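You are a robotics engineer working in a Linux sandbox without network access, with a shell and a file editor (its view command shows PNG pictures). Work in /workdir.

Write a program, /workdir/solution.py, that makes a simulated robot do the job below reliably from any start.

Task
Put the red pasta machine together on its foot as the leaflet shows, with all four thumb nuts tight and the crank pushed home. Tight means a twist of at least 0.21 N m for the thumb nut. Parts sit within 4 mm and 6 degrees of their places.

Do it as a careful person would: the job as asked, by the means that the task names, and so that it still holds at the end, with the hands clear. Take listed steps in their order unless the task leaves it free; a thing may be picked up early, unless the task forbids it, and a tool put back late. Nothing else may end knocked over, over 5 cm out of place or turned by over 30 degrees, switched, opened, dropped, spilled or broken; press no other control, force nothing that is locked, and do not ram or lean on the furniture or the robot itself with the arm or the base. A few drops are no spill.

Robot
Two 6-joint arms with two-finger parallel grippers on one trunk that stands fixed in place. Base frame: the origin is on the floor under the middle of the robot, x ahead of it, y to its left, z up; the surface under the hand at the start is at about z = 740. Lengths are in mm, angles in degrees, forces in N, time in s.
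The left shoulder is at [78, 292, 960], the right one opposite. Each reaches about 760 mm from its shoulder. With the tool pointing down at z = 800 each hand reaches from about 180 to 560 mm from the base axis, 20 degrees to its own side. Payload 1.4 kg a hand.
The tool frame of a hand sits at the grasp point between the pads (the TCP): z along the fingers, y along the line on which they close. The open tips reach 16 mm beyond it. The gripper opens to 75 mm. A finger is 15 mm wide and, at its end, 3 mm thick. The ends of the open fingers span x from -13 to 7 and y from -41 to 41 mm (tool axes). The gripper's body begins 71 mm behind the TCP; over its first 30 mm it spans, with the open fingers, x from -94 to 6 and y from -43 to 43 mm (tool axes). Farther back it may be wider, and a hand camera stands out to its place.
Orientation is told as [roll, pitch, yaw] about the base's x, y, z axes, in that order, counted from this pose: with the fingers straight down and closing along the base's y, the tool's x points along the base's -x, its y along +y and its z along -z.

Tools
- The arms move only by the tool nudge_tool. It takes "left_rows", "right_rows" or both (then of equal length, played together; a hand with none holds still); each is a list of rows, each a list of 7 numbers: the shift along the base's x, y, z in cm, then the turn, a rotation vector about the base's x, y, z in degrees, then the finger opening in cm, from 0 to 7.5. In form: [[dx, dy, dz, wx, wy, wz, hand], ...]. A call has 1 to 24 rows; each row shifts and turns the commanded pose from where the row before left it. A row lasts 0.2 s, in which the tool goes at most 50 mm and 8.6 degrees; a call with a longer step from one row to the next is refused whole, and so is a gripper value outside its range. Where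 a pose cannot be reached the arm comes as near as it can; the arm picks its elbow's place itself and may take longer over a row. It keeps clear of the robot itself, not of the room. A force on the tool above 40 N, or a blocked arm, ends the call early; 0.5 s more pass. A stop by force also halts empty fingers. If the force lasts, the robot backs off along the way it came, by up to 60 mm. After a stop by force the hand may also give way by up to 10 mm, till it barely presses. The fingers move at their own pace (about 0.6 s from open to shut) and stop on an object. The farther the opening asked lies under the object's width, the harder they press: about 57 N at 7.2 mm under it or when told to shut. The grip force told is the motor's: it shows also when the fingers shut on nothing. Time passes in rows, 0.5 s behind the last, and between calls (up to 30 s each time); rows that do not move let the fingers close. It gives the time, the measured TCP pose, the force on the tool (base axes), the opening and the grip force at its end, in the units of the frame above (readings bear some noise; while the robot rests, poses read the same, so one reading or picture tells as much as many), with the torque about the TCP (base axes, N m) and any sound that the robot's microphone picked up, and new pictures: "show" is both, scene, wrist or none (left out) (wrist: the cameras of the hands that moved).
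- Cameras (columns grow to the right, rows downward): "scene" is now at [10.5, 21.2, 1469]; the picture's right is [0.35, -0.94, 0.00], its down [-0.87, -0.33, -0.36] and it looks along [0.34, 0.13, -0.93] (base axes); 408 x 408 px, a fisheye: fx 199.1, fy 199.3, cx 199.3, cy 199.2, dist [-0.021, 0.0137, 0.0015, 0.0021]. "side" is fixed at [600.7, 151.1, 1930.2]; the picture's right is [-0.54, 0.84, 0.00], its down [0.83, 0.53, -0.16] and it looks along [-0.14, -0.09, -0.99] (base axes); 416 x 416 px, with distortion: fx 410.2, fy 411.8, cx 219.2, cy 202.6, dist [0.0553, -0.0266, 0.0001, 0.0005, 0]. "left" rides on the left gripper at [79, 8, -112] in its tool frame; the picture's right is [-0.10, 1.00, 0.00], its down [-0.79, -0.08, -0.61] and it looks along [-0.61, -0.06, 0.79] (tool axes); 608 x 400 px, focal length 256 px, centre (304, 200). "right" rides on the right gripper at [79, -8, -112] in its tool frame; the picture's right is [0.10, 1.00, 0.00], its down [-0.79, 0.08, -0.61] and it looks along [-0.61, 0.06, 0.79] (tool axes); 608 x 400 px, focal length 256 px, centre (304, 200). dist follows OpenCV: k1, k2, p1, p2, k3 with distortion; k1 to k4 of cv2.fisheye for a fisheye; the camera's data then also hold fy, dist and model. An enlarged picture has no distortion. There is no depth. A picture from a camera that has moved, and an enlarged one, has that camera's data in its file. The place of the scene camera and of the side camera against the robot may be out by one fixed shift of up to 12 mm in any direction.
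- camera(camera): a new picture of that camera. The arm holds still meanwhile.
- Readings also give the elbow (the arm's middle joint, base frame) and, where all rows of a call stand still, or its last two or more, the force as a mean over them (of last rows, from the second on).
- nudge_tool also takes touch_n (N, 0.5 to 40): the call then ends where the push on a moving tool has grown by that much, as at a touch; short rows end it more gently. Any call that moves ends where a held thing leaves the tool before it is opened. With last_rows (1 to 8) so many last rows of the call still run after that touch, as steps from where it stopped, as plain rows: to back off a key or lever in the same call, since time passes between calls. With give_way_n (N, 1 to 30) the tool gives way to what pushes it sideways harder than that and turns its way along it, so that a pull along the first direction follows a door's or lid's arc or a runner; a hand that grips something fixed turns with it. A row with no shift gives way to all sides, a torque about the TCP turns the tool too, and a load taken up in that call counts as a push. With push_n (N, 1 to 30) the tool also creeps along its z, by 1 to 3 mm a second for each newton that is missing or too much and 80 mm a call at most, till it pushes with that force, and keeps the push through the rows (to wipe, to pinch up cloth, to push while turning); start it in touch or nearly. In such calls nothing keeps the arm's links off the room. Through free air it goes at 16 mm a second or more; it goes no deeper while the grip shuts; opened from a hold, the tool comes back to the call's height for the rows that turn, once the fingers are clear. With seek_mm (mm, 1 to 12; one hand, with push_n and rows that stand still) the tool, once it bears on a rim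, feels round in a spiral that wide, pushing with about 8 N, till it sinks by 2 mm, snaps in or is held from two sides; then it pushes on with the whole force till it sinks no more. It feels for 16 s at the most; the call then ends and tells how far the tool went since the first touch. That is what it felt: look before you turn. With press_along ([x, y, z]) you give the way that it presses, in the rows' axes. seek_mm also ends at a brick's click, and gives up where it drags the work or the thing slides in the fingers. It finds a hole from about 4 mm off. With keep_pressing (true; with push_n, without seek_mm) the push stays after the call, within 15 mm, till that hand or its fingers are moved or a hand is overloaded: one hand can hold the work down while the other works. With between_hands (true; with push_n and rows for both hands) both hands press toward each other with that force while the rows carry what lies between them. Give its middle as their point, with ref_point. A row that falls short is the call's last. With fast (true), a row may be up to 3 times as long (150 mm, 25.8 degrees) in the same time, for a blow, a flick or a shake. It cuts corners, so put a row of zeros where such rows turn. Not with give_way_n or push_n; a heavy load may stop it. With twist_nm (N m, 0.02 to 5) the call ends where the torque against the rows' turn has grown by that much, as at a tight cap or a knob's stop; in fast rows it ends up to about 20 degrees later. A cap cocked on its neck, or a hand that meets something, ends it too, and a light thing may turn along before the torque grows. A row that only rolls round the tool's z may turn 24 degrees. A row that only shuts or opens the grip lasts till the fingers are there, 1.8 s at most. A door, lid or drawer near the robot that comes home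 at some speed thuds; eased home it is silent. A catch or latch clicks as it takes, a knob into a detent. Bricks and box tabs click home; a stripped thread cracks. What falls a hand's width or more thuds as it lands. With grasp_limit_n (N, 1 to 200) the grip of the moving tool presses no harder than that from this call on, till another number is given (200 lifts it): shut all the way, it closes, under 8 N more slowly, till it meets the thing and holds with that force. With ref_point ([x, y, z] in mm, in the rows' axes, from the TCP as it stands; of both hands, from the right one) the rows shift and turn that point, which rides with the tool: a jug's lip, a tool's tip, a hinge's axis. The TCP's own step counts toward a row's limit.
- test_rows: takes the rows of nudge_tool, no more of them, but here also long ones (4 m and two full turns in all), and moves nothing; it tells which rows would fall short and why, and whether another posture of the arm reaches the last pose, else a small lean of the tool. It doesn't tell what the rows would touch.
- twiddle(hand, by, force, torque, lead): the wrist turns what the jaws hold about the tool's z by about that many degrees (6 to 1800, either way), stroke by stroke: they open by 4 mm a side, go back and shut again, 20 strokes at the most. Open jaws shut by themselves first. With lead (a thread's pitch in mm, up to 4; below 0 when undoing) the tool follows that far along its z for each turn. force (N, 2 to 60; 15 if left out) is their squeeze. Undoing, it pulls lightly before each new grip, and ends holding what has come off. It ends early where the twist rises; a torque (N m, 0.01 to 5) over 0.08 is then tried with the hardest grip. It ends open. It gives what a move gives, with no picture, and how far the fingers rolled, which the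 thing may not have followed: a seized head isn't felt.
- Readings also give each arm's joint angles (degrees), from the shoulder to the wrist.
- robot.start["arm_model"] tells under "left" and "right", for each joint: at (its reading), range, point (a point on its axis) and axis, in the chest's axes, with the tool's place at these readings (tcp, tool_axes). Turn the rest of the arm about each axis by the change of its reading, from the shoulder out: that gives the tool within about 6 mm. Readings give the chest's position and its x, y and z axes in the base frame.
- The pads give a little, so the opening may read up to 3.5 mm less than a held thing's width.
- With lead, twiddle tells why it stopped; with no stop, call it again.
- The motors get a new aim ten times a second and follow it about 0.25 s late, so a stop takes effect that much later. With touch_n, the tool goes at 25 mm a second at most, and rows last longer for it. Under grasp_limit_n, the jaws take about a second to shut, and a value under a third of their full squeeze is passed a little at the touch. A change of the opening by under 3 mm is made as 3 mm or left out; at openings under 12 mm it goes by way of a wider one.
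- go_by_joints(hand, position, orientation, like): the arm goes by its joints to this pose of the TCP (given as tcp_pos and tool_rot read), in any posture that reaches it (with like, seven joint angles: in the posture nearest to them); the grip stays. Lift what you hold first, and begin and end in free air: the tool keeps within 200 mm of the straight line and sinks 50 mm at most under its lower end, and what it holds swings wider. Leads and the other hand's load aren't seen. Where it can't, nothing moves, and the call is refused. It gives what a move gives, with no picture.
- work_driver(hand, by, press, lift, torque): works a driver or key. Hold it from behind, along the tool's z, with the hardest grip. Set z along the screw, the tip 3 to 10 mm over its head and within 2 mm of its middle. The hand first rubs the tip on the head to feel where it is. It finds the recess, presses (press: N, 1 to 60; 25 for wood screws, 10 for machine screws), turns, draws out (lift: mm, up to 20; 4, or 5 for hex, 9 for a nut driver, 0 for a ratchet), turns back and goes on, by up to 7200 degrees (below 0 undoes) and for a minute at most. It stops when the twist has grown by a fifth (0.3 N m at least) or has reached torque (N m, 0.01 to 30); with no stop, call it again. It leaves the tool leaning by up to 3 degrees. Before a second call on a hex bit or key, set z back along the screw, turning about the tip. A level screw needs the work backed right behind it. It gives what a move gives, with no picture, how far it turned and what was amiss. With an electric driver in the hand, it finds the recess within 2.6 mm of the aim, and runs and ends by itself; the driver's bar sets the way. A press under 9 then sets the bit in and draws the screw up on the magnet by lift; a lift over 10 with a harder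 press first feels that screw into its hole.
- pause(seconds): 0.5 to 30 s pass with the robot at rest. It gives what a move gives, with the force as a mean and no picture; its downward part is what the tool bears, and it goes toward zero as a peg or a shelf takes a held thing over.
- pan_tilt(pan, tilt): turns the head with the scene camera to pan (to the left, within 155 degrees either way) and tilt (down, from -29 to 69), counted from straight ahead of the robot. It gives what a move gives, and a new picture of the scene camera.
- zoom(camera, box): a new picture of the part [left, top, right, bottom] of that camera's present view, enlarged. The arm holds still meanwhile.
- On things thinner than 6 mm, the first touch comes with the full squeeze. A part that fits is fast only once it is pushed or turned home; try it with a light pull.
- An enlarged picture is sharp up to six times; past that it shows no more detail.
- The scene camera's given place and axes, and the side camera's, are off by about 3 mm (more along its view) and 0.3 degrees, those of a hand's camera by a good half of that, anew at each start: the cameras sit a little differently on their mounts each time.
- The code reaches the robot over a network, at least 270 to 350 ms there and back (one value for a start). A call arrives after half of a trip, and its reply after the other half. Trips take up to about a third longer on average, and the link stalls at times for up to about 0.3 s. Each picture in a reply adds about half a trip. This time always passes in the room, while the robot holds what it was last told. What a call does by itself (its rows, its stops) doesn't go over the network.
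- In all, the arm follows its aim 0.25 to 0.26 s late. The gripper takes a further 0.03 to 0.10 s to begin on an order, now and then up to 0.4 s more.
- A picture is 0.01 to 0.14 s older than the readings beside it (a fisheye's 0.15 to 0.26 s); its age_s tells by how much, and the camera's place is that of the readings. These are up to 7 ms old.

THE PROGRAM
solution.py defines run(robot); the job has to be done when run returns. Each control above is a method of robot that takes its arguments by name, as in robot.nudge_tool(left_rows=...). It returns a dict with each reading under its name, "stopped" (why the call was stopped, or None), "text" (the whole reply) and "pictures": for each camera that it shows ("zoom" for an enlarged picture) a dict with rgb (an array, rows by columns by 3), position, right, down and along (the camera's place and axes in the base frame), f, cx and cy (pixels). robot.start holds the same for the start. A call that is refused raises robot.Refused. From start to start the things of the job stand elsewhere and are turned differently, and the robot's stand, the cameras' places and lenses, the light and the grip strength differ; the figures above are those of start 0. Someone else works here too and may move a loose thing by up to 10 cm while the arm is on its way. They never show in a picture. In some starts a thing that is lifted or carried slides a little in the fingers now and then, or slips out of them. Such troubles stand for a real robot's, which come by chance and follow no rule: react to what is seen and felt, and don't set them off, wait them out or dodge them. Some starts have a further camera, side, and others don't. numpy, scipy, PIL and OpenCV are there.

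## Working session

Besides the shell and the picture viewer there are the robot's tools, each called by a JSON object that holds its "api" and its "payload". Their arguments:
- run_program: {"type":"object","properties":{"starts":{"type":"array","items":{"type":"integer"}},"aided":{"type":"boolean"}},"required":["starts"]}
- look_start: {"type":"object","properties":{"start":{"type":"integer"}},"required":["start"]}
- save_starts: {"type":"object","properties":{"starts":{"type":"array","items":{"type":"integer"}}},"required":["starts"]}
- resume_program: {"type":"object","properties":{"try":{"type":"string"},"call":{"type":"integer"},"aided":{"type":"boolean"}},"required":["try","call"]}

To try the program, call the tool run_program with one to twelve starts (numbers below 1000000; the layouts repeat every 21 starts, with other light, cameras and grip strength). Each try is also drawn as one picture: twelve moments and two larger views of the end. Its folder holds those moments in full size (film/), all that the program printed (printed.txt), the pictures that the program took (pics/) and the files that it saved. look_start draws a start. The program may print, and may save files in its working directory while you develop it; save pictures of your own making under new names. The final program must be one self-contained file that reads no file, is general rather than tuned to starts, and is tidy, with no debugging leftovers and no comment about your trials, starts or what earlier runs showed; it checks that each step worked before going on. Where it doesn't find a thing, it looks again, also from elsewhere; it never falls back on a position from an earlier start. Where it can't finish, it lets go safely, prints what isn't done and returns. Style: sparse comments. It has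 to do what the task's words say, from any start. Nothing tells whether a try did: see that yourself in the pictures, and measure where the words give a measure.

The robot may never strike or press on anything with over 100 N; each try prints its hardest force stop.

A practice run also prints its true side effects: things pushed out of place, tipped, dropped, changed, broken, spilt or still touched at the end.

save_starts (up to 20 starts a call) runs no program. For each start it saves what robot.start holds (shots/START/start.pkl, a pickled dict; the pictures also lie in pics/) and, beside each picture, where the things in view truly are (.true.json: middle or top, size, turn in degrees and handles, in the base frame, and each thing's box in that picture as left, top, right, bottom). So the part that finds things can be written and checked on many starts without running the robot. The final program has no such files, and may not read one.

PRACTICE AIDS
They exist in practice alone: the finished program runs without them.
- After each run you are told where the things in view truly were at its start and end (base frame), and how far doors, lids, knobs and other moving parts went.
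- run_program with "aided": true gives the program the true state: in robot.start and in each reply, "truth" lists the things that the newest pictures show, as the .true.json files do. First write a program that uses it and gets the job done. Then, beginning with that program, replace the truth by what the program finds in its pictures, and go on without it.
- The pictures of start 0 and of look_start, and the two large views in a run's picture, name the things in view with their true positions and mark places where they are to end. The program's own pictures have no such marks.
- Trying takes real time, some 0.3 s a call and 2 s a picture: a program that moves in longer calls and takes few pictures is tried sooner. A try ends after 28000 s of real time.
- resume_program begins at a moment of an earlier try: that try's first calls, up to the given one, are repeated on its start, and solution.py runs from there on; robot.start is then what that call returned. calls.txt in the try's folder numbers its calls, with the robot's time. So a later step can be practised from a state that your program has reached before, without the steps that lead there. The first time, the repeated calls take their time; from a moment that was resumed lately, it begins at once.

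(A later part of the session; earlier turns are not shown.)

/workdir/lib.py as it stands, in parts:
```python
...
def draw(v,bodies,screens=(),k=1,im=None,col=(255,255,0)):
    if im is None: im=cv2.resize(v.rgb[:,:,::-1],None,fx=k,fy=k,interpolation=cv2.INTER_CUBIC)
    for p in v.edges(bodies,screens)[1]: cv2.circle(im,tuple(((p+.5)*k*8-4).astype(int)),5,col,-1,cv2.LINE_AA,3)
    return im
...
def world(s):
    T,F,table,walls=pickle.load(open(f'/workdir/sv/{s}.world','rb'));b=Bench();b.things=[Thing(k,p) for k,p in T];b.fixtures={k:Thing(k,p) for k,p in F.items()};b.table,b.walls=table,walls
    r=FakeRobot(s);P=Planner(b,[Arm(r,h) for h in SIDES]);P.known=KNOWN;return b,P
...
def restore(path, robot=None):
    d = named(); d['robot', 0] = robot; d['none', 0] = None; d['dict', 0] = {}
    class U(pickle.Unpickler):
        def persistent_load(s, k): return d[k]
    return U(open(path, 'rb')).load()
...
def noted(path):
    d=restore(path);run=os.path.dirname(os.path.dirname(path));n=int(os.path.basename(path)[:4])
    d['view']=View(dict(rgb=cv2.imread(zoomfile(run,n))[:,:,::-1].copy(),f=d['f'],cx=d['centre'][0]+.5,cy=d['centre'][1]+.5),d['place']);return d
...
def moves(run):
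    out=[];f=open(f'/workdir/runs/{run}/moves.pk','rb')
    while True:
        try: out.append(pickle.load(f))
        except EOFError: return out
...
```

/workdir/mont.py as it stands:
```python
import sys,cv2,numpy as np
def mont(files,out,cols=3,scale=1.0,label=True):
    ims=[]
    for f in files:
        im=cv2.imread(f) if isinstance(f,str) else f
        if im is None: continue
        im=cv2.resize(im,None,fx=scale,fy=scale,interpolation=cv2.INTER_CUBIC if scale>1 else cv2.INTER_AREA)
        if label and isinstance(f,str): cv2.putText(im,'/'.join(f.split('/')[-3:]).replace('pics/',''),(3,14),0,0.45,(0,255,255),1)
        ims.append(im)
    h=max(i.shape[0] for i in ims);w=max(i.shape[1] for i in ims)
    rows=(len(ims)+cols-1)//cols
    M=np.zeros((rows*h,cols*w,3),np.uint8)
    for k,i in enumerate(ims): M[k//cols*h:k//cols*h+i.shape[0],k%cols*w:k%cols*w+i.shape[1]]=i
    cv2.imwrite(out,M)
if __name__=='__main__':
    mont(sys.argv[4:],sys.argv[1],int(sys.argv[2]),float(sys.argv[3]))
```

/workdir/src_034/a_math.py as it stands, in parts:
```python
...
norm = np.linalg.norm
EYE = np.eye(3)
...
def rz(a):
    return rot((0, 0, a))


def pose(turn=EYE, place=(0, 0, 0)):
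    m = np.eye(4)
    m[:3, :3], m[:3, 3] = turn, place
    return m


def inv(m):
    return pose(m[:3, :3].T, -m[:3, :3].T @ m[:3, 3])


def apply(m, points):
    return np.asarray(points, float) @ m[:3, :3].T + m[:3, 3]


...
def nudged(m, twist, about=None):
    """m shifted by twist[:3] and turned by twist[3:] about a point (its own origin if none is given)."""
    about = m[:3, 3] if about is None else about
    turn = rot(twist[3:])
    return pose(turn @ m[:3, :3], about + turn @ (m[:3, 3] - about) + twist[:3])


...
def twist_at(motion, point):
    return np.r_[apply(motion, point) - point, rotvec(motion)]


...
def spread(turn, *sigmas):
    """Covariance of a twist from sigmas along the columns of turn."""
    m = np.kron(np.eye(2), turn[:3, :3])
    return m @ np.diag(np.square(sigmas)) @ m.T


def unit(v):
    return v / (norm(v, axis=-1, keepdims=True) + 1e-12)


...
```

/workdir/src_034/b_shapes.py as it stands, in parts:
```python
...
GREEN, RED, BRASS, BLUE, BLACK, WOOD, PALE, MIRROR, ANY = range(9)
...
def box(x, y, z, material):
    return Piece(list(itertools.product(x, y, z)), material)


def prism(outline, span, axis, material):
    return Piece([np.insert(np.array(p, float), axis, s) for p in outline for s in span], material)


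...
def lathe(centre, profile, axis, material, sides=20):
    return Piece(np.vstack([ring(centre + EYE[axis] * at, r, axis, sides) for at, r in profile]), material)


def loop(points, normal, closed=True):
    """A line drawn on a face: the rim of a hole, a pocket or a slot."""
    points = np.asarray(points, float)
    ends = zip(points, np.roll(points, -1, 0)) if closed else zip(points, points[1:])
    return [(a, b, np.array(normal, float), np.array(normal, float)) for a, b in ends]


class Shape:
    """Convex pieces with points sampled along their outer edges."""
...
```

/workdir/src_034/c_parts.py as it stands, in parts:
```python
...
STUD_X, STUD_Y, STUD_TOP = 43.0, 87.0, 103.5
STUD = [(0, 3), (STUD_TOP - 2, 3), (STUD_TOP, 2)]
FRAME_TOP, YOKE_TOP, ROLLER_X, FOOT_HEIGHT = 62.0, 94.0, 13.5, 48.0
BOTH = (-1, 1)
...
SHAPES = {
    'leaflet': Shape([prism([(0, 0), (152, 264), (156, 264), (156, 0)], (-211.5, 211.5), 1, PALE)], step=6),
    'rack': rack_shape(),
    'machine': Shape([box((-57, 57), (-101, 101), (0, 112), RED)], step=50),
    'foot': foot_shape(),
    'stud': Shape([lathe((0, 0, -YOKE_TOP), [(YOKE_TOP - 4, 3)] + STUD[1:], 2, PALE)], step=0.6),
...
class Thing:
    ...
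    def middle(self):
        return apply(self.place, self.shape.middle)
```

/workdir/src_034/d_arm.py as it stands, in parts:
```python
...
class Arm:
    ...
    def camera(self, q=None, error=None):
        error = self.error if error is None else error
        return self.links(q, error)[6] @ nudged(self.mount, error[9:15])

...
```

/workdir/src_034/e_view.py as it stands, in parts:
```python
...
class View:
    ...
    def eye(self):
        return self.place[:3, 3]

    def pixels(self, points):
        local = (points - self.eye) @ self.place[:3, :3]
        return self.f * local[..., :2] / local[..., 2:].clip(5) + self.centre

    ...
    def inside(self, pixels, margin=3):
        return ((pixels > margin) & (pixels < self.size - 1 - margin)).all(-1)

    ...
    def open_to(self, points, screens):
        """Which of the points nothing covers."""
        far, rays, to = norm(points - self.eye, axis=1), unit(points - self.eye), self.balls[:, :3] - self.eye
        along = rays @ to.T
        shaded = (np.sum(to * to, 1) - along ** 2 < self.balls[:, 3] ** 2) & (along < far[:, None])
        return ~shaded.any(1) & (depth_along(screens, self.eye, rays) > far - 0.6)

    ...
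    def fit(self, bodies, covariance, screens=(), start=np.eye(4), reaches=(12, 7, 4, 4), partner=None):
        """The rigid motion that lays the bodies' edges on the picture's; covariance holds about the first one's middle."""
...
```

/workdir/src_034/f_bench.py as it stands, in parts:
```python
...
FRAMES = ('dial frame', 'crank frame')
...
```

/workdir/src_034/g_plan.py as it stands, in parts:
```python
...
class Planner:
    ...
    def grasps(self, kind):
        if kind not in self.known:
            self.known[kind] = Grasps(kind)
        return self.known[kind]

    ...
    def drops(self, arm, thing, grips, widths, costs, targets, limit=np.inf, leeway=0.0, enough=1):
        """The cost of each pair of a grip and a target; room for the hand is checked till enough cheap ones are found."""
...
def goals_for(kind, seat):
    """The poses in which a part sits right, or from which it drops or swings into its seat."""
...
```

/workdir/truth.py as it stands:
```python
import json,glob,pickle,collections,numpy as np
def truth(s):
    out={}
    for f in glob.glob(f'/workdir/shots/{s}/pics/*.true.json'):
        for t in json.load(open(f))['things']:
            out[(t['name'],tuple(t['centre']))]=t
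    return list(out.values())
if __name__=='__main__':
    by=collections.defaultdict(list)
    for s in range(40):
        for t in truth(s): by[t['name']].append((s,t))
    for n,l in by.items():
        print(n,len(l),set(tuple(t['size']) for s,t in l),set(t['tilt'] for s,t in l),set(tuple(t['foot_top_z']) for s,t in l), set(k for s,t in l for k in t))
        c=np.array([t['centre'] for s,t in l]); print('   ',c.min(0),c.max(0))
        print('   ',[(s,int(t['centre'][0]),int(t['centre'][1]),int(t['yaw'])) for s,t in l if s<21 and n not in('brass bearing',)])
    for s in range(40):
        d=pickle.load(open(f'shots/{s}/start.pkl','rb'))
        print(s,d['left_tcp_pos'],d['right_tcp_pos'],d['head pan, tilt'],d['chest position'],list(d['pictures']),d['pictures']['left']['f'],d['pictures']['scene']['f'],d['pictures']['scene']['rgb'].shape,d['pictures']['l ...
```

View /workdir/v/a.png

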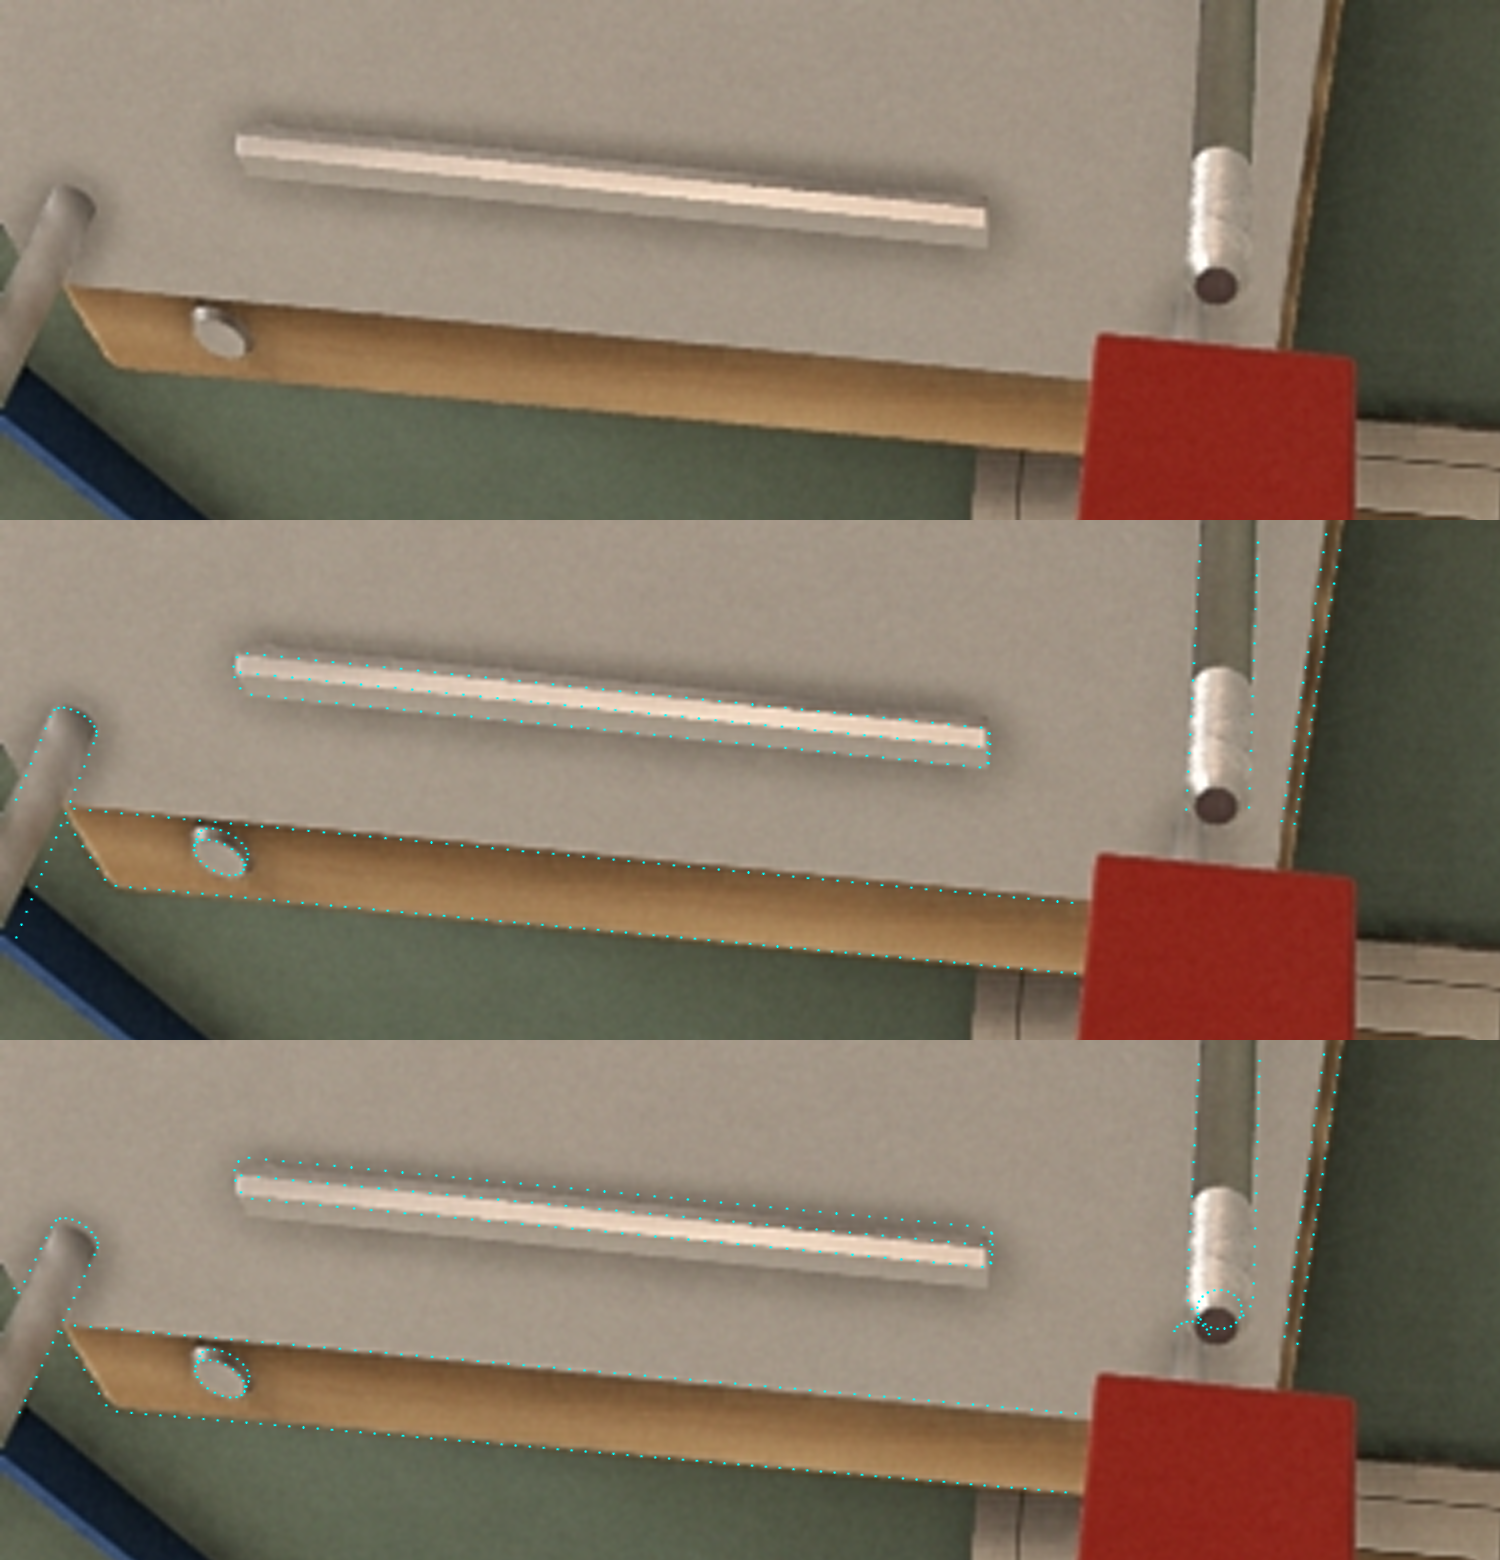

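```bash
cd /workdir; export OMP_NUM_THREADS=1 OPENBLAS_NUM_THREADS=1; cat > t_82.py <<'E'
from lib import *
def foot(r0=27,r1=30.7,h=4,L=55.4,wood=85,wz=-8,rail=True,plate=60):
    pieces = [box((-plate, plate), (-102, 102), (wz, 0), PALE), box((-wood, wood), (-105, 105), (-FOOT_HEIGHT, wz), WOOD)]
    for a in BOTH:
        if rail: pieces.append(box((a * r0, a * r1), (-L, L), (0, h), PALE))
        for b in BOTH:
            pieces += [lathe((a * STUD_X, b * STUD_Y, 0), STUD, 2, PALE), lathe((a * 73.3, b * 80, 0), [(wz, 3.9), (-5.4, 3.9)], 2, PALE)]
    return Shape(pieces)
print(STUD,STUD_X,STUD_Y)
job=restore('runs/034_start82/ck_0145.pk'); arm=job.arms[1]
M=[m for m in moves('034_start82') if m['side']==-1]
c=job.bench.foot.middle(); g=job.hands.gauged[arm][0].copy(); g[15:]=0
ims=[]
for n in (24,26,28,61,94,100,128):
    d=noted('runs/034_start82/n/%04d_anchor.pk'%n); v=d['view']; b=d['bodies']; sc=d['screens']
    m=[m for m in M if m['n']<=n][-1]
    T=arm.camera(m['q'],g)@inv(v.place); v.place=arm.camera(m['q'],g); sc=[(s,T@p) for s,p in sc]
    for name,sh in (('model',foot()),('norail',foot(rail=False))):
        best=max((v.fit([(sh,b[0][1])],spread(EYE,15,15,15,5,5,5),sc if n<100 else [],nudged(np.eye(4),(dx,0,dz,0,a,0),c),(12,8,5,4,4,3)) for a,dx,dz in ((0,0,0),(0,2,4),(1.5,3,5),(3,5,7))),key=lambda f:f.quality)
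        print(n,name,best.twist,round(best.quality,3),int(best.count))
        if n==100: ims.append(draw(v,[(foot(),best.motion@b[0][1])],[],4)[:520,:1500])
cv2.imwrite('v/a.png',np.vstack(ims))
E
python t_82.py
```

```text
[(0, 3), (101.5, 3), (103.5, 2)] 43.0 87.0
24 model [-1.33  0.27 -2.1   0.45 -0.46  0.11] 0.815 2132
24 norail [-1.33  0.26 -1.99  0.41 -0.42  0.1 ] 0.819 1721
26 model [ 3.2  -0.13  1.7  -0.24  0.07 -0.13] 0.791 2647
26 norail [ 3.32 -0.04  1.72 -0.26  0.11 -0.14] 0.788 2176
28 model [-1.98  0.27  0.84 -0.11  0.12  0.07] 0.781 2152
28 norail [-1.96  0.26  0.91 -0.09  0.25  0.02] 0.799 1510
61 model [ 4.87 -1.62  4.03  0.49  1.24 -1.12] 0.82 1212
61 norail [ 3.   -1.35  3.38  0.18  0.3  -0.4 ] 0.86 860
94 model [ 2.89 -1.36  4.14  0.18  0.18 -0.34] 0.795 1374
94 norail [ 3.03 -1.36  4.18  0.21  0.15 -0.38] 0.829 1010
100 model [ 4.97 -0.85  7.92  0.07  3.73 -0.46] 0.704 2097
100 norail [ 2.4  -0.81  4.13  0.24  0.33 -0.21] 0.681 1479
128 model [ 6.36 -0.62  8.22  0.17  3.58 -0.54] 0.691 2130
128 norail [ 3.73 -0.52  4.67  0.31  0.24 -0.29] 0.679 1512
```

View /workdir/v/a.png

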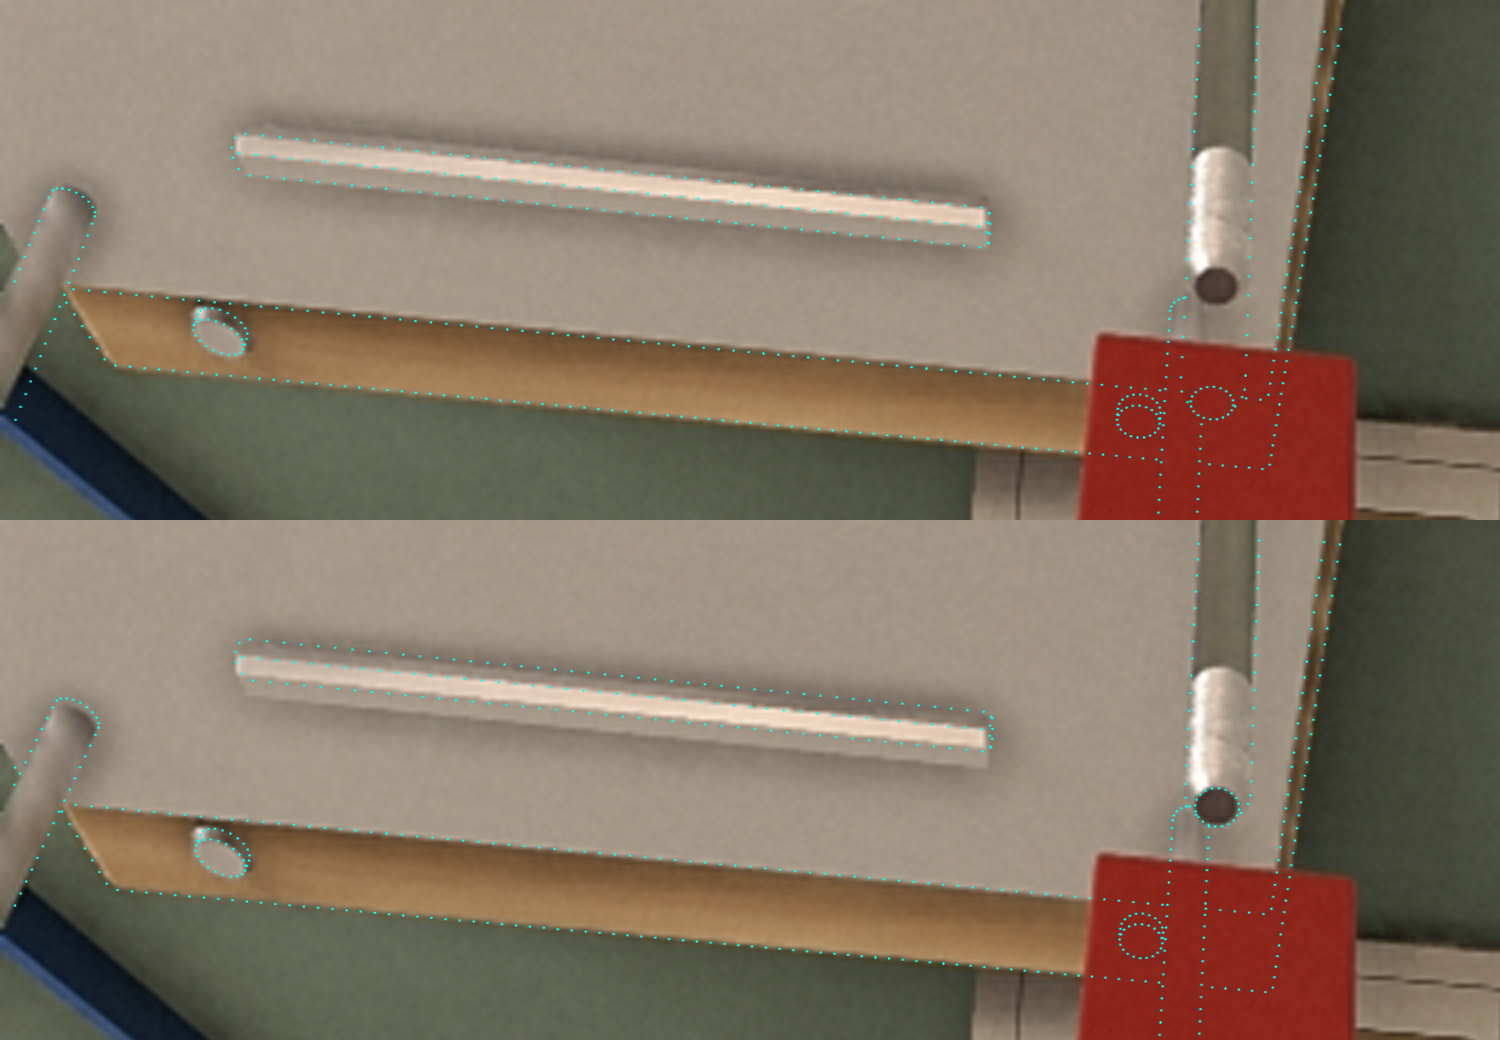

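```bash
cd /workdir; export OMP_NUM_THREADS=1 OPENBLAS_NUM_THREADS=1; cat > t_rail.py <<'E'
from lib import *
def foot(r0=27,r1=30.7,h=4,L=55.4,rail=True):
    pieces = [box((-60, 60), (-102, 102), (-8, 0), PALE), box((-85, 85), (-105, 105), (-FOOT_HEIGHT, -8), WOOD)]
    for a in BOTH:
        if rail: pieces.append(box((a * r0, a * r1), (-L, L), (0, h), PALE))
        for b in BOTH:
            pieces += [lathe((a * STUD_X, b * STUD_Y, 0), STUD, 2, PALE), lathe((a * 73.3, b * 80, 0), [(-8, 3.9), (-5.4, 3.9)], 2, PALE)]
    return Shape(pieces)
bare=foot(rail=False); V=[]
for run in ('034_start80','034_start81','034_start82','034_start83','033_start79','033_start78'):
    for f in sorted(glob.glob(f'runs/{run}/n/*_anchor.pk'))[:14]:
        d=noted(f)
        if len(d['bodies'])>1: continue
        v=d['view']; p=d['motion']@d['bodies'][0][1]
        ft=v.fit([(bare,p)],spread(EYE,5,5,5,2,2,2),d['screens'],np.eye(4),(8,5,4,3))
        if ft.quality>0.75: V.append((v,ft.motion@p,d['screens']))
print(len(V))
# edge strength over the rail's cross-section
xs,zs=np.arange(22,37,.25),np.arange(-2,12,.25)
out=[]
for s in BOTH:
    acc=np.zeros((len(zs),len(xs)));cnt=0
    for v,p,sc in V:
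        X_,Z_=np.meshgrid(xs,zs); tot=0;k=0
        for y in np.arange(-48,49,8):
            P=apply(p,np.c_[s*X_.ravel(),np.full(X_.size,y),Z_.ravel()])
            mid=apply(p,np.array([[s*29,y,9.]]))
            if not (v.inside(v.pixels(mid)).all() and v.open_to(mid,sc).all()): continue
            px=v.pixels(P); t=unit(v.pixels(apply(p,np.array([[s*29,y+3,4.]])))-v.pixels(apply(p,np.array([[s*29,y-3,4.]]))))[0]; nrm=np.array([t[1],-t[0]])
            sm=lambda q: cv2.remap(v.tone,np.float32(q)[:,None],None,cv2.INTER_CUBIC)[:,0]
            tot=tot+sm(px+.6*nrm)-sm(px-.6*nrm);k+=1
        if k>4:
            g=norm(tot/k,axis=1); acc+=(g/(g.max()+1e-6)).reshape(acc.shape);cnt+=1
    print(cnt); out.append(cv2.resize(np.uint8(255*(acc/acc.max())**2)[::-1],None,fx=10,fy=10,interpolation=cv2.INTER_NEAREST))
im=cv2.applyColorMap(np.hstack(out),cv2.COLORMAP_JET)
for o in (0,600):
    for x in range(22,37): cv2.putText(im,str(x),(o+(x-22)*40,555),0,.4,(255,255,255))
    for z in range(-2,12): cv2.putText(im,str(z),(o,560-(z+2)*40),0,.4,(255,255,255))
cv2.imwrite('v/a.png',im)
for r0,r1,h in [(27,30.7,4),(27,30.7,6),(27,30.7,7),(27,30.7,8),(26.5,30.5,6),(26.5,30.5,7),(26.5,30.5,8),(27,31,8),(27,31,6),(28,32,6),(29,33,4),(26.5,30.5,9),(26.5,30.5,10)]:
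    sh=foot(r0,r1,h); fs=[v.fit([(sh,p)],spread(EYE,*[.01]*6),sc,np.eye(4),(3,)) for v,p,sc in V]
    print(r0,r1,h,np.mean([f.quality for f in fs]).round(4))
E
time python t_rail.py; sed -n 1,120p src/c_parts.py | grep -n "chute" ; cat src/b_shapes.py | sed -n 45,92p
```

```text
71
57
66
27 30.7 4 0.7789
27 30.7 6 0.7686
27 30.7 7 0.7669
27 30.7 8 0.7607
26.5 30.5 6 0.7565
26.5 30.5 7 0.7613
26.5 30.5 8 0.7658
27 31 8 0.755
27 31 6 0.773
28 32 6 0.7963
29 33 4 0.7915
26.5 30.5 9 0.7573
26.5 30.5 10 0.7502
78:    'chute': Shape([prism([(-26, 0), (26, 0), (26, 35.5), (-26, 10)], (-74.5, 74.5), 1, PALE)]),
    ends = zip(points, np.roll(points, -1, 0)) if closed else zip(points, points[1:])
    return [(a, b, np.array(normal, float), np.array(normal, float)) for a, b in ends]


class Shape:
    """Convex pieces with points sampled along their outer edges."""

    def __init__(self, pieces, lines=(), step=2.5):
        self.pieces = pieces
        corners = np.vstack([p.corners for p in pieces])
        self.low, self.high = corners.min(0), corners.max(0)
        self.middle, self.radius = (self.low + self.high) / 2, norm(self.high - self.low) / 2
        self.corners, self.materials = corners, np.unique([p.material for p in pieces])
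        rows = []
        for drawn, edges in [(0, p.edges) for p in pieces] + [(1, lines)]:
            for a, b, n1, n2 in edges:
                n = int(np.ceil(norm(b - a) / step))
                rows += [np.r_[a + (b - a) * (i + 0.5) / n, unit(b - a), n1, n2, drawn, norm(b - a) / n]
                         for i in range(n)]
        rows = np.array(rows)
        at, tangent, n1, drawn = rows[:, :3], rows[:, 3:6], rows[:, 6:9], rows[:, 12] > 0
        around = np.radians(np.arange(16) * 22.5 + 11.25)[:, None, None]
        probes = at + 0.15 * (n1 * np.cos(around) + np.cross(tangent, n1) * np.sin(around))
        filled = (self.distance(probes) < 0).sum(0)
        self.crease = drawn | (filled > 8) | (np.sum(n1 * rows[:, 9:12], 1) < 0.85)
        keep = drawn | (filled < 15) & ((filled != 8) | ~self.crease)
        rows, self.crease = rows[keep], self.crease[keep]
        self.at, self.tangent, self.n1, self.n2 = (rows[:, i:i + 3] for i in (0, 3, 6, 9))
        self.length = rows[:, 13]

    def distance(self, points):
        return np.min([p.distance(points) for p in self.pieces], 0)

    def cast(self, origin, rays):
        """How far each ray runs till it meets the shape, and the material there."""
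        depth, material = np.full(len(rays), np.inf), np.full(len(rays), ANY)
        rays = np.where(np.abs(rays) < 1e-9, 1e-9, rays)
        for p in self.pieces:
            a, b = (p.low - origin) / rays, (p.high - origin) / rays
            near = np.flatnonzero(np.minimum(a, b).max(1).clip(0) <= np.maximum(a, b).min(1))
            if len(near):
                slope = rays[near] @ p.normals.T
                t = (p.levels - p.normals @ origin) / np.where(np.abs(slope) < 1e-12, 1e-12, slope)
                enter, leave = np.where(slope < 0, t, 0).max(1), np.where(slope >= 0, t, np.inf).min(1)
                hit = (enter < leave) & (enter < depth[near])
                depth[near[hit]], material[near[hit]] = enter[hit], p.material
        return depth, material

real	0m12.396s
user	0m11.889s
sys	0m0.420s
```

View /workdir/v/a.png

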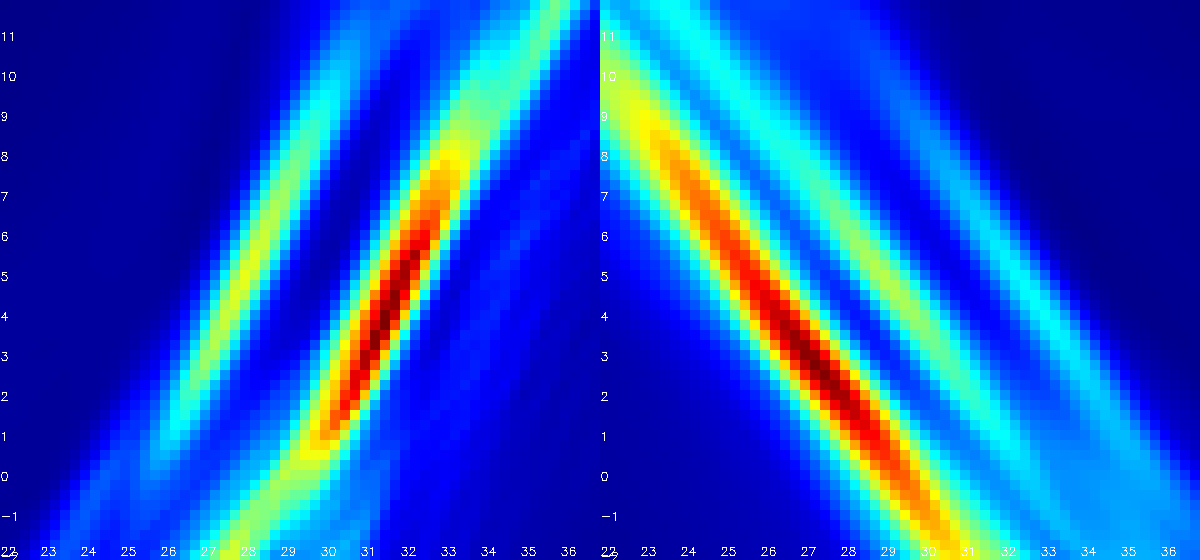

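```bash
cd /workdir; export OMP_NUM_THREADS=1 OPENBLAS_NUM_THREADS=1; sed -n 1,46p src/b_shapes.py; sed -n '/^def goals_for/,/^def lead_ins/p' src/g_plan.py; grep -n "^GATES" -A12 src/*.py | cut -c1-200; ls sv/*.world | wc -l
```

```text
# ---------------------------------------------------------------- shapes

GREEN, RED, BRASS, BLUE, BLACK, WOOD, PALE, MIRROR, ANY = range(9)


class Piece:
    """A convex solid of one material."""

    def __init__(self, points, material):
        hull = ConvexHull(np.asarray(points, float))
        _, first, face = np.unique(hull.equations.round(4) + 0.0, axis=0, return_index=True, return_inverse=True)
        self.normals, self.levels = hull.equations[first, :3], -hull.equations[first, 3]
        self.corners, self.material = hull.points[hull.vertices], material
        self.low, self.high = self.corners.min(0), self.corners.max(0)
        self.edges = [(*hull.points[np.delete(hull.simplices[i], k)], self.normals[face[i]], self.normals[face[j]])
                      for i, near in enumerate(hull.neighbors) for k, j in enumerate(near)
                      if i < j and face[i] != face[j]]

    def distance(self, points):
        outside = norm(np.maximum(self.low - points, points - self.high).clip(0), axis=-1)
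        return np.maximum((points @ self.normals.T - self.levels).max(-1), np.where(outside > 0, outside, -np.inf))


def box(x, y, z, material):
    return Piece(list(itertools.product(x, y, z)), material)


def prism(outline, span, axis, material):
    return Piece([np.insert(np.array(p, float), axis, s) for p in outline for s in span], material)


def ring(centre, radius, axis, sides=20):
    a = (np.arange(sides) + 0.5) * 2 * np.pi / sides
    return np.insert(radius * np.c_[np.cos(a), np.sin(a)], axis, 0, 1) + centre


def lathe(centre, profile, axis, material, sides=20):
    return Piece(np.vstack([ring(centre + EYE[axis] * at, r, axis, sides) for at, r in profile]), material)


def loop(points, normal, closed=True):
    """A line drawn on a face: the rim of a hole, a pocket or a slot."""
    points = np.asarray(points, float)
    ends = zip(points, np.roll(points, -1, 0)) if closed else zip(points, points[1:])
    return [(a, b, np.array(normal, float), np.array(normal, float)) for a, b in ends]
def goals_for(kind, seat):
    """The poses in which a part sits right, or from which it drops or swings into its seat."""
    entry = max(GATES[kind][0]) + 14
    if kind == 'crank':
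        turned = {a: seat @ pose(ry(a)) for a in range(-110, 111, 10)}
        return [Target(place, abs(a) / 14, entry, -seat[:3, 1], place,
                       onward=apply(turned[np.clip(a, -30, 30)], HANDLE) - apply(place, HANDLE)) for a, place in turned.items()]
    turns = [rz(a) for a in range(0, 360, 15 if kind == 'nut' else PERIOD.get(kind, 360))]
    if kind == 'roller':
        turns = [turn @ ry(a) for turn in turns for a in range(-60, 61, 12)]
    drops = {'chute': (0, 2, 4, 6), 'roller': (0, 6, 12)}.get(kind, (0,))
    return [Target(seat @ pose(turn, drop * UP), drop / 3, entry - drop, UP, seat @ pose(turn), kind == 'nut')
            for turn in turns for drop in drops]


STEPS = [[('dial frame', (0, STUD_Y, 0), 0), ('crank frame', (0, -STUD_Y, 0), 180)],
         [('chute', (0, 0, 0), 0)],
         [('scraper', (a * ROLLER_X, 0, 40), 0) for a in (1, -1)],
         [('bearing', (a * ROLLER_X, b * STUD_Y, 52), 0) for a in (1, -1) for b in BOTH],
         [('roller', (a * ROLLER_X, 0, 68.1), 0) for a in (1, -1)],
         [('yoke', (0, b * STUD_Y, FRAME_TOP), 0) for b in BOTH],
         [('nut', (a * STUD_X, b * STUD_Y, YOKE_TOP), 0) for a in (1, -1) for b in BOTH],
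         [('hopper', (0, 0, YOKE_TOP - 8.2), 0)],
         [('crank', (0, -110, 30), 0)]]
src/g_plan.py:576:GATES = {'dial frame': ({STUD_TOP: (1, 1)}, (1.2, 1.2, 1, 2, 2, 1.5)), 'crank frame': ({STUD_TOP: (1, 1)}, (1.2, 1.2, 1, 2, 2, 1.5)),
src/g_plan.py-577-         'chute': ({62: (0.4, 1), 4: (1, 0.4)}, (2, 1.0, 1, 2.5, 3, 1.2)),
src/g_plan.py-578-         'scraper': ({22: (1, 0.4), 12: (0.5, 1)}, (1.1, 1.2, 1, 0.7, 4, 0.5)),
src/g_plan.py-579-         'bearing': ({10: (1, 1)}, (1.0, 1.0, 1, 2.5, 2.5, 1.5)),
src/g_plan.py-580-         'roller': ({18: (1, 0.6), 6.4: (0.4, 1)}, (1.3, 1.0, 1, 1.5, 8, 0.8)),
src/g_plan.py-581-         'yoke': ({41.5: (1, 1)}, (1.2, 1.2, 1, 2, 2, 1.5)), 'nut': ({9.5: (1, 1)}, (0.8, 0.8, 1, 2.5, 2.5, 11)),
src/g_plan.py-582-         'hopper': ({9: (1, 1)}, (1.3, 1.3, 1, 1.5, 3, 0.9)), 'crank': ({21.4: (1, 1)}, (1.2, 1, 1.2, 2, 10, 2))}
src/g_plan.py-583-
src/g_plan.py-584-
src/g_plan.py-585-ROUND = {'nut': Z, 'roller': Y, 'crank': Y}
src/g_plan.py-586-
src/g_plan.py-587-
src/g_plan.py-588-def misfit(thing, seat):
21
```

```bash
cd /workdir; export OMP_NUM_THREADS=1 OPENBLAS_NUM_THREADS=1; cat > t_rail2.py <<'E'
from lib import *
def foot(mode):
    pieces = [box((-60, 60), (-102, 102), (-8, 0), PALE), box((-85, 85), (-105, 105), (-FOOT_HEIGHT, -8), WOOD)]; lines=[]
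    for a in BOTH:
        if mode=='old': pieces.append(box((a * 27, a * 30.7), (-55.4, 55.4), (0, 4), PALE))
        if mode in('prism','line'): pieces.append(prism(np.multiply([(27, 0), (27, 3), (28.1, 5.8), (32, 5.8), (32, 0)], (a, 1)), (-55.2, 55.2), 1, PALE))
        if mode=='line': lines+=loop([(a*26.95,-55,3),(a*26.95,55,3)],(-a,0,0),False)
        for b in BOTH:
            pieces += [lathe((a * STUD_X, b * STUD_Y, 0), STUD, 2, PALE), lathe((a * 73.3, b * 80, 0), [(-8, 3.9), (-5.4, 3.9)], 2, PALE)]
    return Shape(pieces,lines)
S={m:foot(m) for m in ('none','old','prism','line')}
R={m:[] for m in S}
for run in ('034_start80','034_start81','034_start82','034_start83','033_start79','033_start78','031_start71'):
    for f in sorted(glob.glob(f'runs/{run}/n/*_anchor.pk'))[:14]:
        d=noted(f)
        if len(d['bodies'])>1 or int(os.path.basename(f)[:4])<30: continue
        v=d['view']; p=d['motion']@d['bodies'][0][1]; top=apply(p,(0,0,103))
        fs={m:v.fit([(sh,p)],spread(EYE,4,4,4,1.5,1.5,1.5),d['screens'],np.eye(4),(10,7,5,4)) for m,sh in S.items()}
        print(f[5:26],' '.join('%s %.2f %5.2f'%(m,ft.quality,ft.twist[4]) for m,ft in fs.items()))
        for m in S: R[m].append(np.r_[fs[m].quality,twist_at(fs[m].motion@inv(fs['none'].motion),top)])
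for m in S: print(m,np.mean(R[m],0),np.std(R[m],0))
# chute planning
for s in range(0,21,3):
    out=[]
    for m in ('old','line'):
        b,P=world(s); b.foot.shape=S[m] if 'shape' in b.foot.__dict__ else None
        SHAPES['foot']=S[m]
        for k,(y,a) in zip(FRAMES,((STUD_Y,0),(-STUD_Y,180))):
            t=next(t for t in b.things if t.kind==k); t.place=b.foot.place@pose(rz(a),(0,y,0)); t.fitted=True
        t=next(t for t in b.things if t.kind=='chute'); goals=goals_for('chute',b.foot.place)
        g=P.grasps('chute'); among=np.flatnonzero(~g.rough)
        c=np.vstack([P.drops(arm,t,g.tools[among],g.widths[among],g.costs[among],goals,30,0,1000) for arm in P.arms])
        out.append((m,round(c.min(),1),int(np.isfinite(c).sum()),np.unravel_index(c.argmin(),c.shape)[1]))
    print(s,out)
E
time python t_rail2.py
```

```text
034_start80/n/0073_an none 0.86  0.14 old 0.81  0.01 prism 0.80  0.08 line 0.80  0.06
034_start80/n/0075_an none 0.86  0.31 old 0.77  0.03 prism 0.76  0.20 line 0.77  0.19
034_start80/n/0078_an none 0.86  0.30 old 0.76  0.03 prism 0.76  0.16 line 0.77  0.16
034_start80/n/0083_an none 0.85  0.00 old 0.82 -0.00 prism 0.81 -0.43 line 0.82 -0.45
034_start80/n/0086_an none 0.87  0.15 old 0.79 -0.00 prism 0.81  0.05 line 0.82  0.04
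034_start81/n/0094_an none 0.77  0.08 old 0.75  0.05 prism 0.73  0.03 line 0.74  0.02
034_start81/n/0096_an none 0.86  0.38 old 0.80  0.03 prism 0.80  0.28 line 0.81  0.26
034_start81/n/0099_an none 0.85  0.34 old 0.80  0.02 prism 0.80  0.27 line 0.80  0.26
034_start81/n/0105_an none 0.83  0.05 old 0.76  0.02 prism 0.72 -0.21 line 0.73 -0.15
034_start81/n/0108_an none 0.77  0.02 old 0.77  0.01 prism 0.75 -0.00 line 0.76 -0.00
034_start82/n/0061_an none 0.86  0.01 old 0.81 -0.00 prism 0.82 -0.04 line 0.83 -0.03
034_start82/n/0063_an none 0.87 -2.01 old 0.82  0.70 prism 0.78 -2.09 line 0.80 -2.04
034_start82/n/0067_an none 0.87 -2.09 old 0.83  0.42 prism 0.78 -2.30 line 0.79 -2.25
034_start82/n/0071_an none 0.84 -1.86 old 0.83  0.35 prism 0.76 -1.90 line 0.77 -1.94
034_start82/n/0094_an none 0.83 -1.38 old 0.80 -1.39 prism 0.80 -1.42 line 0.81 -1.42
034_start82/n/0096_an none 0.89 -1.61 old 0.87  0.33 prism 0.77  0.63 line 0.82  1.10
034_start82/n/0100_an none 0.86 -1.74 old 0.85  0.31 prism 0.76 -2.44 line 0.80  1.11
034_start82/n/0105_an none 0.85 -1.43 old 0.86  0.30 prism 0.80  0.92 line 0.81  1.05
034_start83/n/0041_an none 0.84  0.09 old 0.83 -0.01 prism 0.81  0.05 line 0.82  0.06
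034_start83/n/0043_an none 0.87  0.36 old 0.82 -0.00 prism 0.83  0.29 line 0.83  0.27
034_start83/n/0050_an none 0.85  0.49 old 0.81  0.00 prism 0.79 -0.03 line 0.79 -0.07
034_start83/n/0053_an none 0.86  0.16 old 0.79  0.02 prism 0.82  0.13 line 0.82  0.14
033_start79/n/0031_an none 0.78  0.02 old 0.76  0.01 prism 0.78  0.04 line 0.77  0.04
033_start79/n/0034_an none 0.78 -0.04 old 0.77  0.04 prism 0.79 -0.01 line 0.79 -0.00
033_start79/n/0071_an none 0.87 -0.03 old 0.82  0.06 prism 0.82 -0.03 line 0.82 -0.03
033_start79/n/0073_an none 0.87  0.39 old 0.76 -0.07 prism 0.80  0.44 line 0.81  0.38
033_start79/n/0077_an none 0.86  0.55 old 0.75 -0.03 prism 0.81  0.46 line 0.82  0.36
033_start79/n/0080_an none 0.87  0.48 old 0.76  0.02 prism 0.81  0.42 line 0.81  0.37
033_start79/n/0089_an none 0.87 -0.12 old 0.81  0.00 prism 0.84 -0.10 line 0.84 -0.11
033_start79/n/0092_an none 0.88 -0.07 old 0.81  0.00 prism 0.82 -0.10 line 0.82 -0.11
033_start78/n/0042_an none 0.82  0.03 old 0.82  0.03 prism 0.82  0.03 line 0.82  0.03
033_start78/n/0044_an none 0.86  0.23 old 0.86  0.23 prism 0.87  0.27 line 0.87  0.27
033_start78/n/0048_an none 0.87  0.30 old 0.87  0.30 prism 0.86  0.16 line 0.86  0.16
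033_start78/n/0053_an none 0.86  0.10 old 0.81 -0.06 prism 0.77 -1.07 line 0.77 -1.10
033_start78/n/0056_an none 0.80  0.42 old 0.78  0.00 prism 0.81 -0.21 line 0.80 -0.20
031_start71/n/0041_an none 0.78  0.04 old 0.77  0.06 prism 0.77  0.09 line 0.77  0.07
031_start71/n/0043_an none 0.79  0.10 old 0.79  0.09 prism 0.79  0.11 line 0.79  0.16
031_start71/n/0045_an none 0.76  0.23 old 0.74  0.13 prism 0.72  0.12 line 0.72  0.10
031_start71/n/0049_an none 0.84  1.21 old 0.74 -0.00 prism 0.75  0.73 line 0.76  0.75
031_start71/n/0071_an none 0.77  0.08 old 0.75  0.01 prism 0.74 -0.00 line 0.74  0.00
031_start71/n/0073_an none 0.83  0.14 old 0.77  0.03 prism 0.77  0.20 line 0.76  0.15
031_start71/n/0080_an none 0.80  0.39 old 0.74 -0.02 prism 0.71 -0.17 line 0.72 -0.16
031_start71/n/0083_an none 0.83  0.09 old 0.75  0.02 prism 0.77  0.04 line 0.78  0.05
none [ 0.84 -0.    0.    0.    0.    0.    0.  ] [0.04 0.   0.   0.   0.   0.   0.  ]
old [ 0.79  0.22  0.19  0.09 -0.09  0.16  0.01] [0.04 2.22 1.04 1.   0.2  0.86 0.21]
prism [ 0.79 -0.1   0.11  0.04 -0.02 -0.04 -0.02] [0.04 1.48 0.75 1.09 0.08 0.57 0.16]
line [ 0.79  0.09  0.14  0.15 -0.04  0.05 -0.02] [0.03 1.83 0.78 1.16 0.1  0.76 0.15]
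0 [('old', np.float64(4.4), 78, np.int64(3)), ('line', np.float64(6.1), 40, np.int64(3))]
3 [('old', np.float64(5.3), 64, np.int64(3)), ('line', np.float64(7.3), 27, np.int64(3))]
6 [('old', np.float64(4.7), 77, np.int64(3)), ('line', np.float64(6.6), 35, np.int64(3))]
9 [('old', np.float64(4.4), 89, np.int64(3)), ('line', np.float64(6.1), 47, np.int64(3))]
12 [('old', np.float64(5.2), 55, np.int64(3)), ('line', np.float64(7.0), 24, np.int64(3))]
15 [('old', np.float64(7.1), 48, np.int64(3)), ('line', np.float64(9.0), 20, np.int64(3))]
18 [('old', np.float64(5.2), 70, np.int64(3)), ('line', np.float64(7.0), 30, np.int64(3))]
real	0m9.032s
user	0m8.778s
sys	0m0.152s
```

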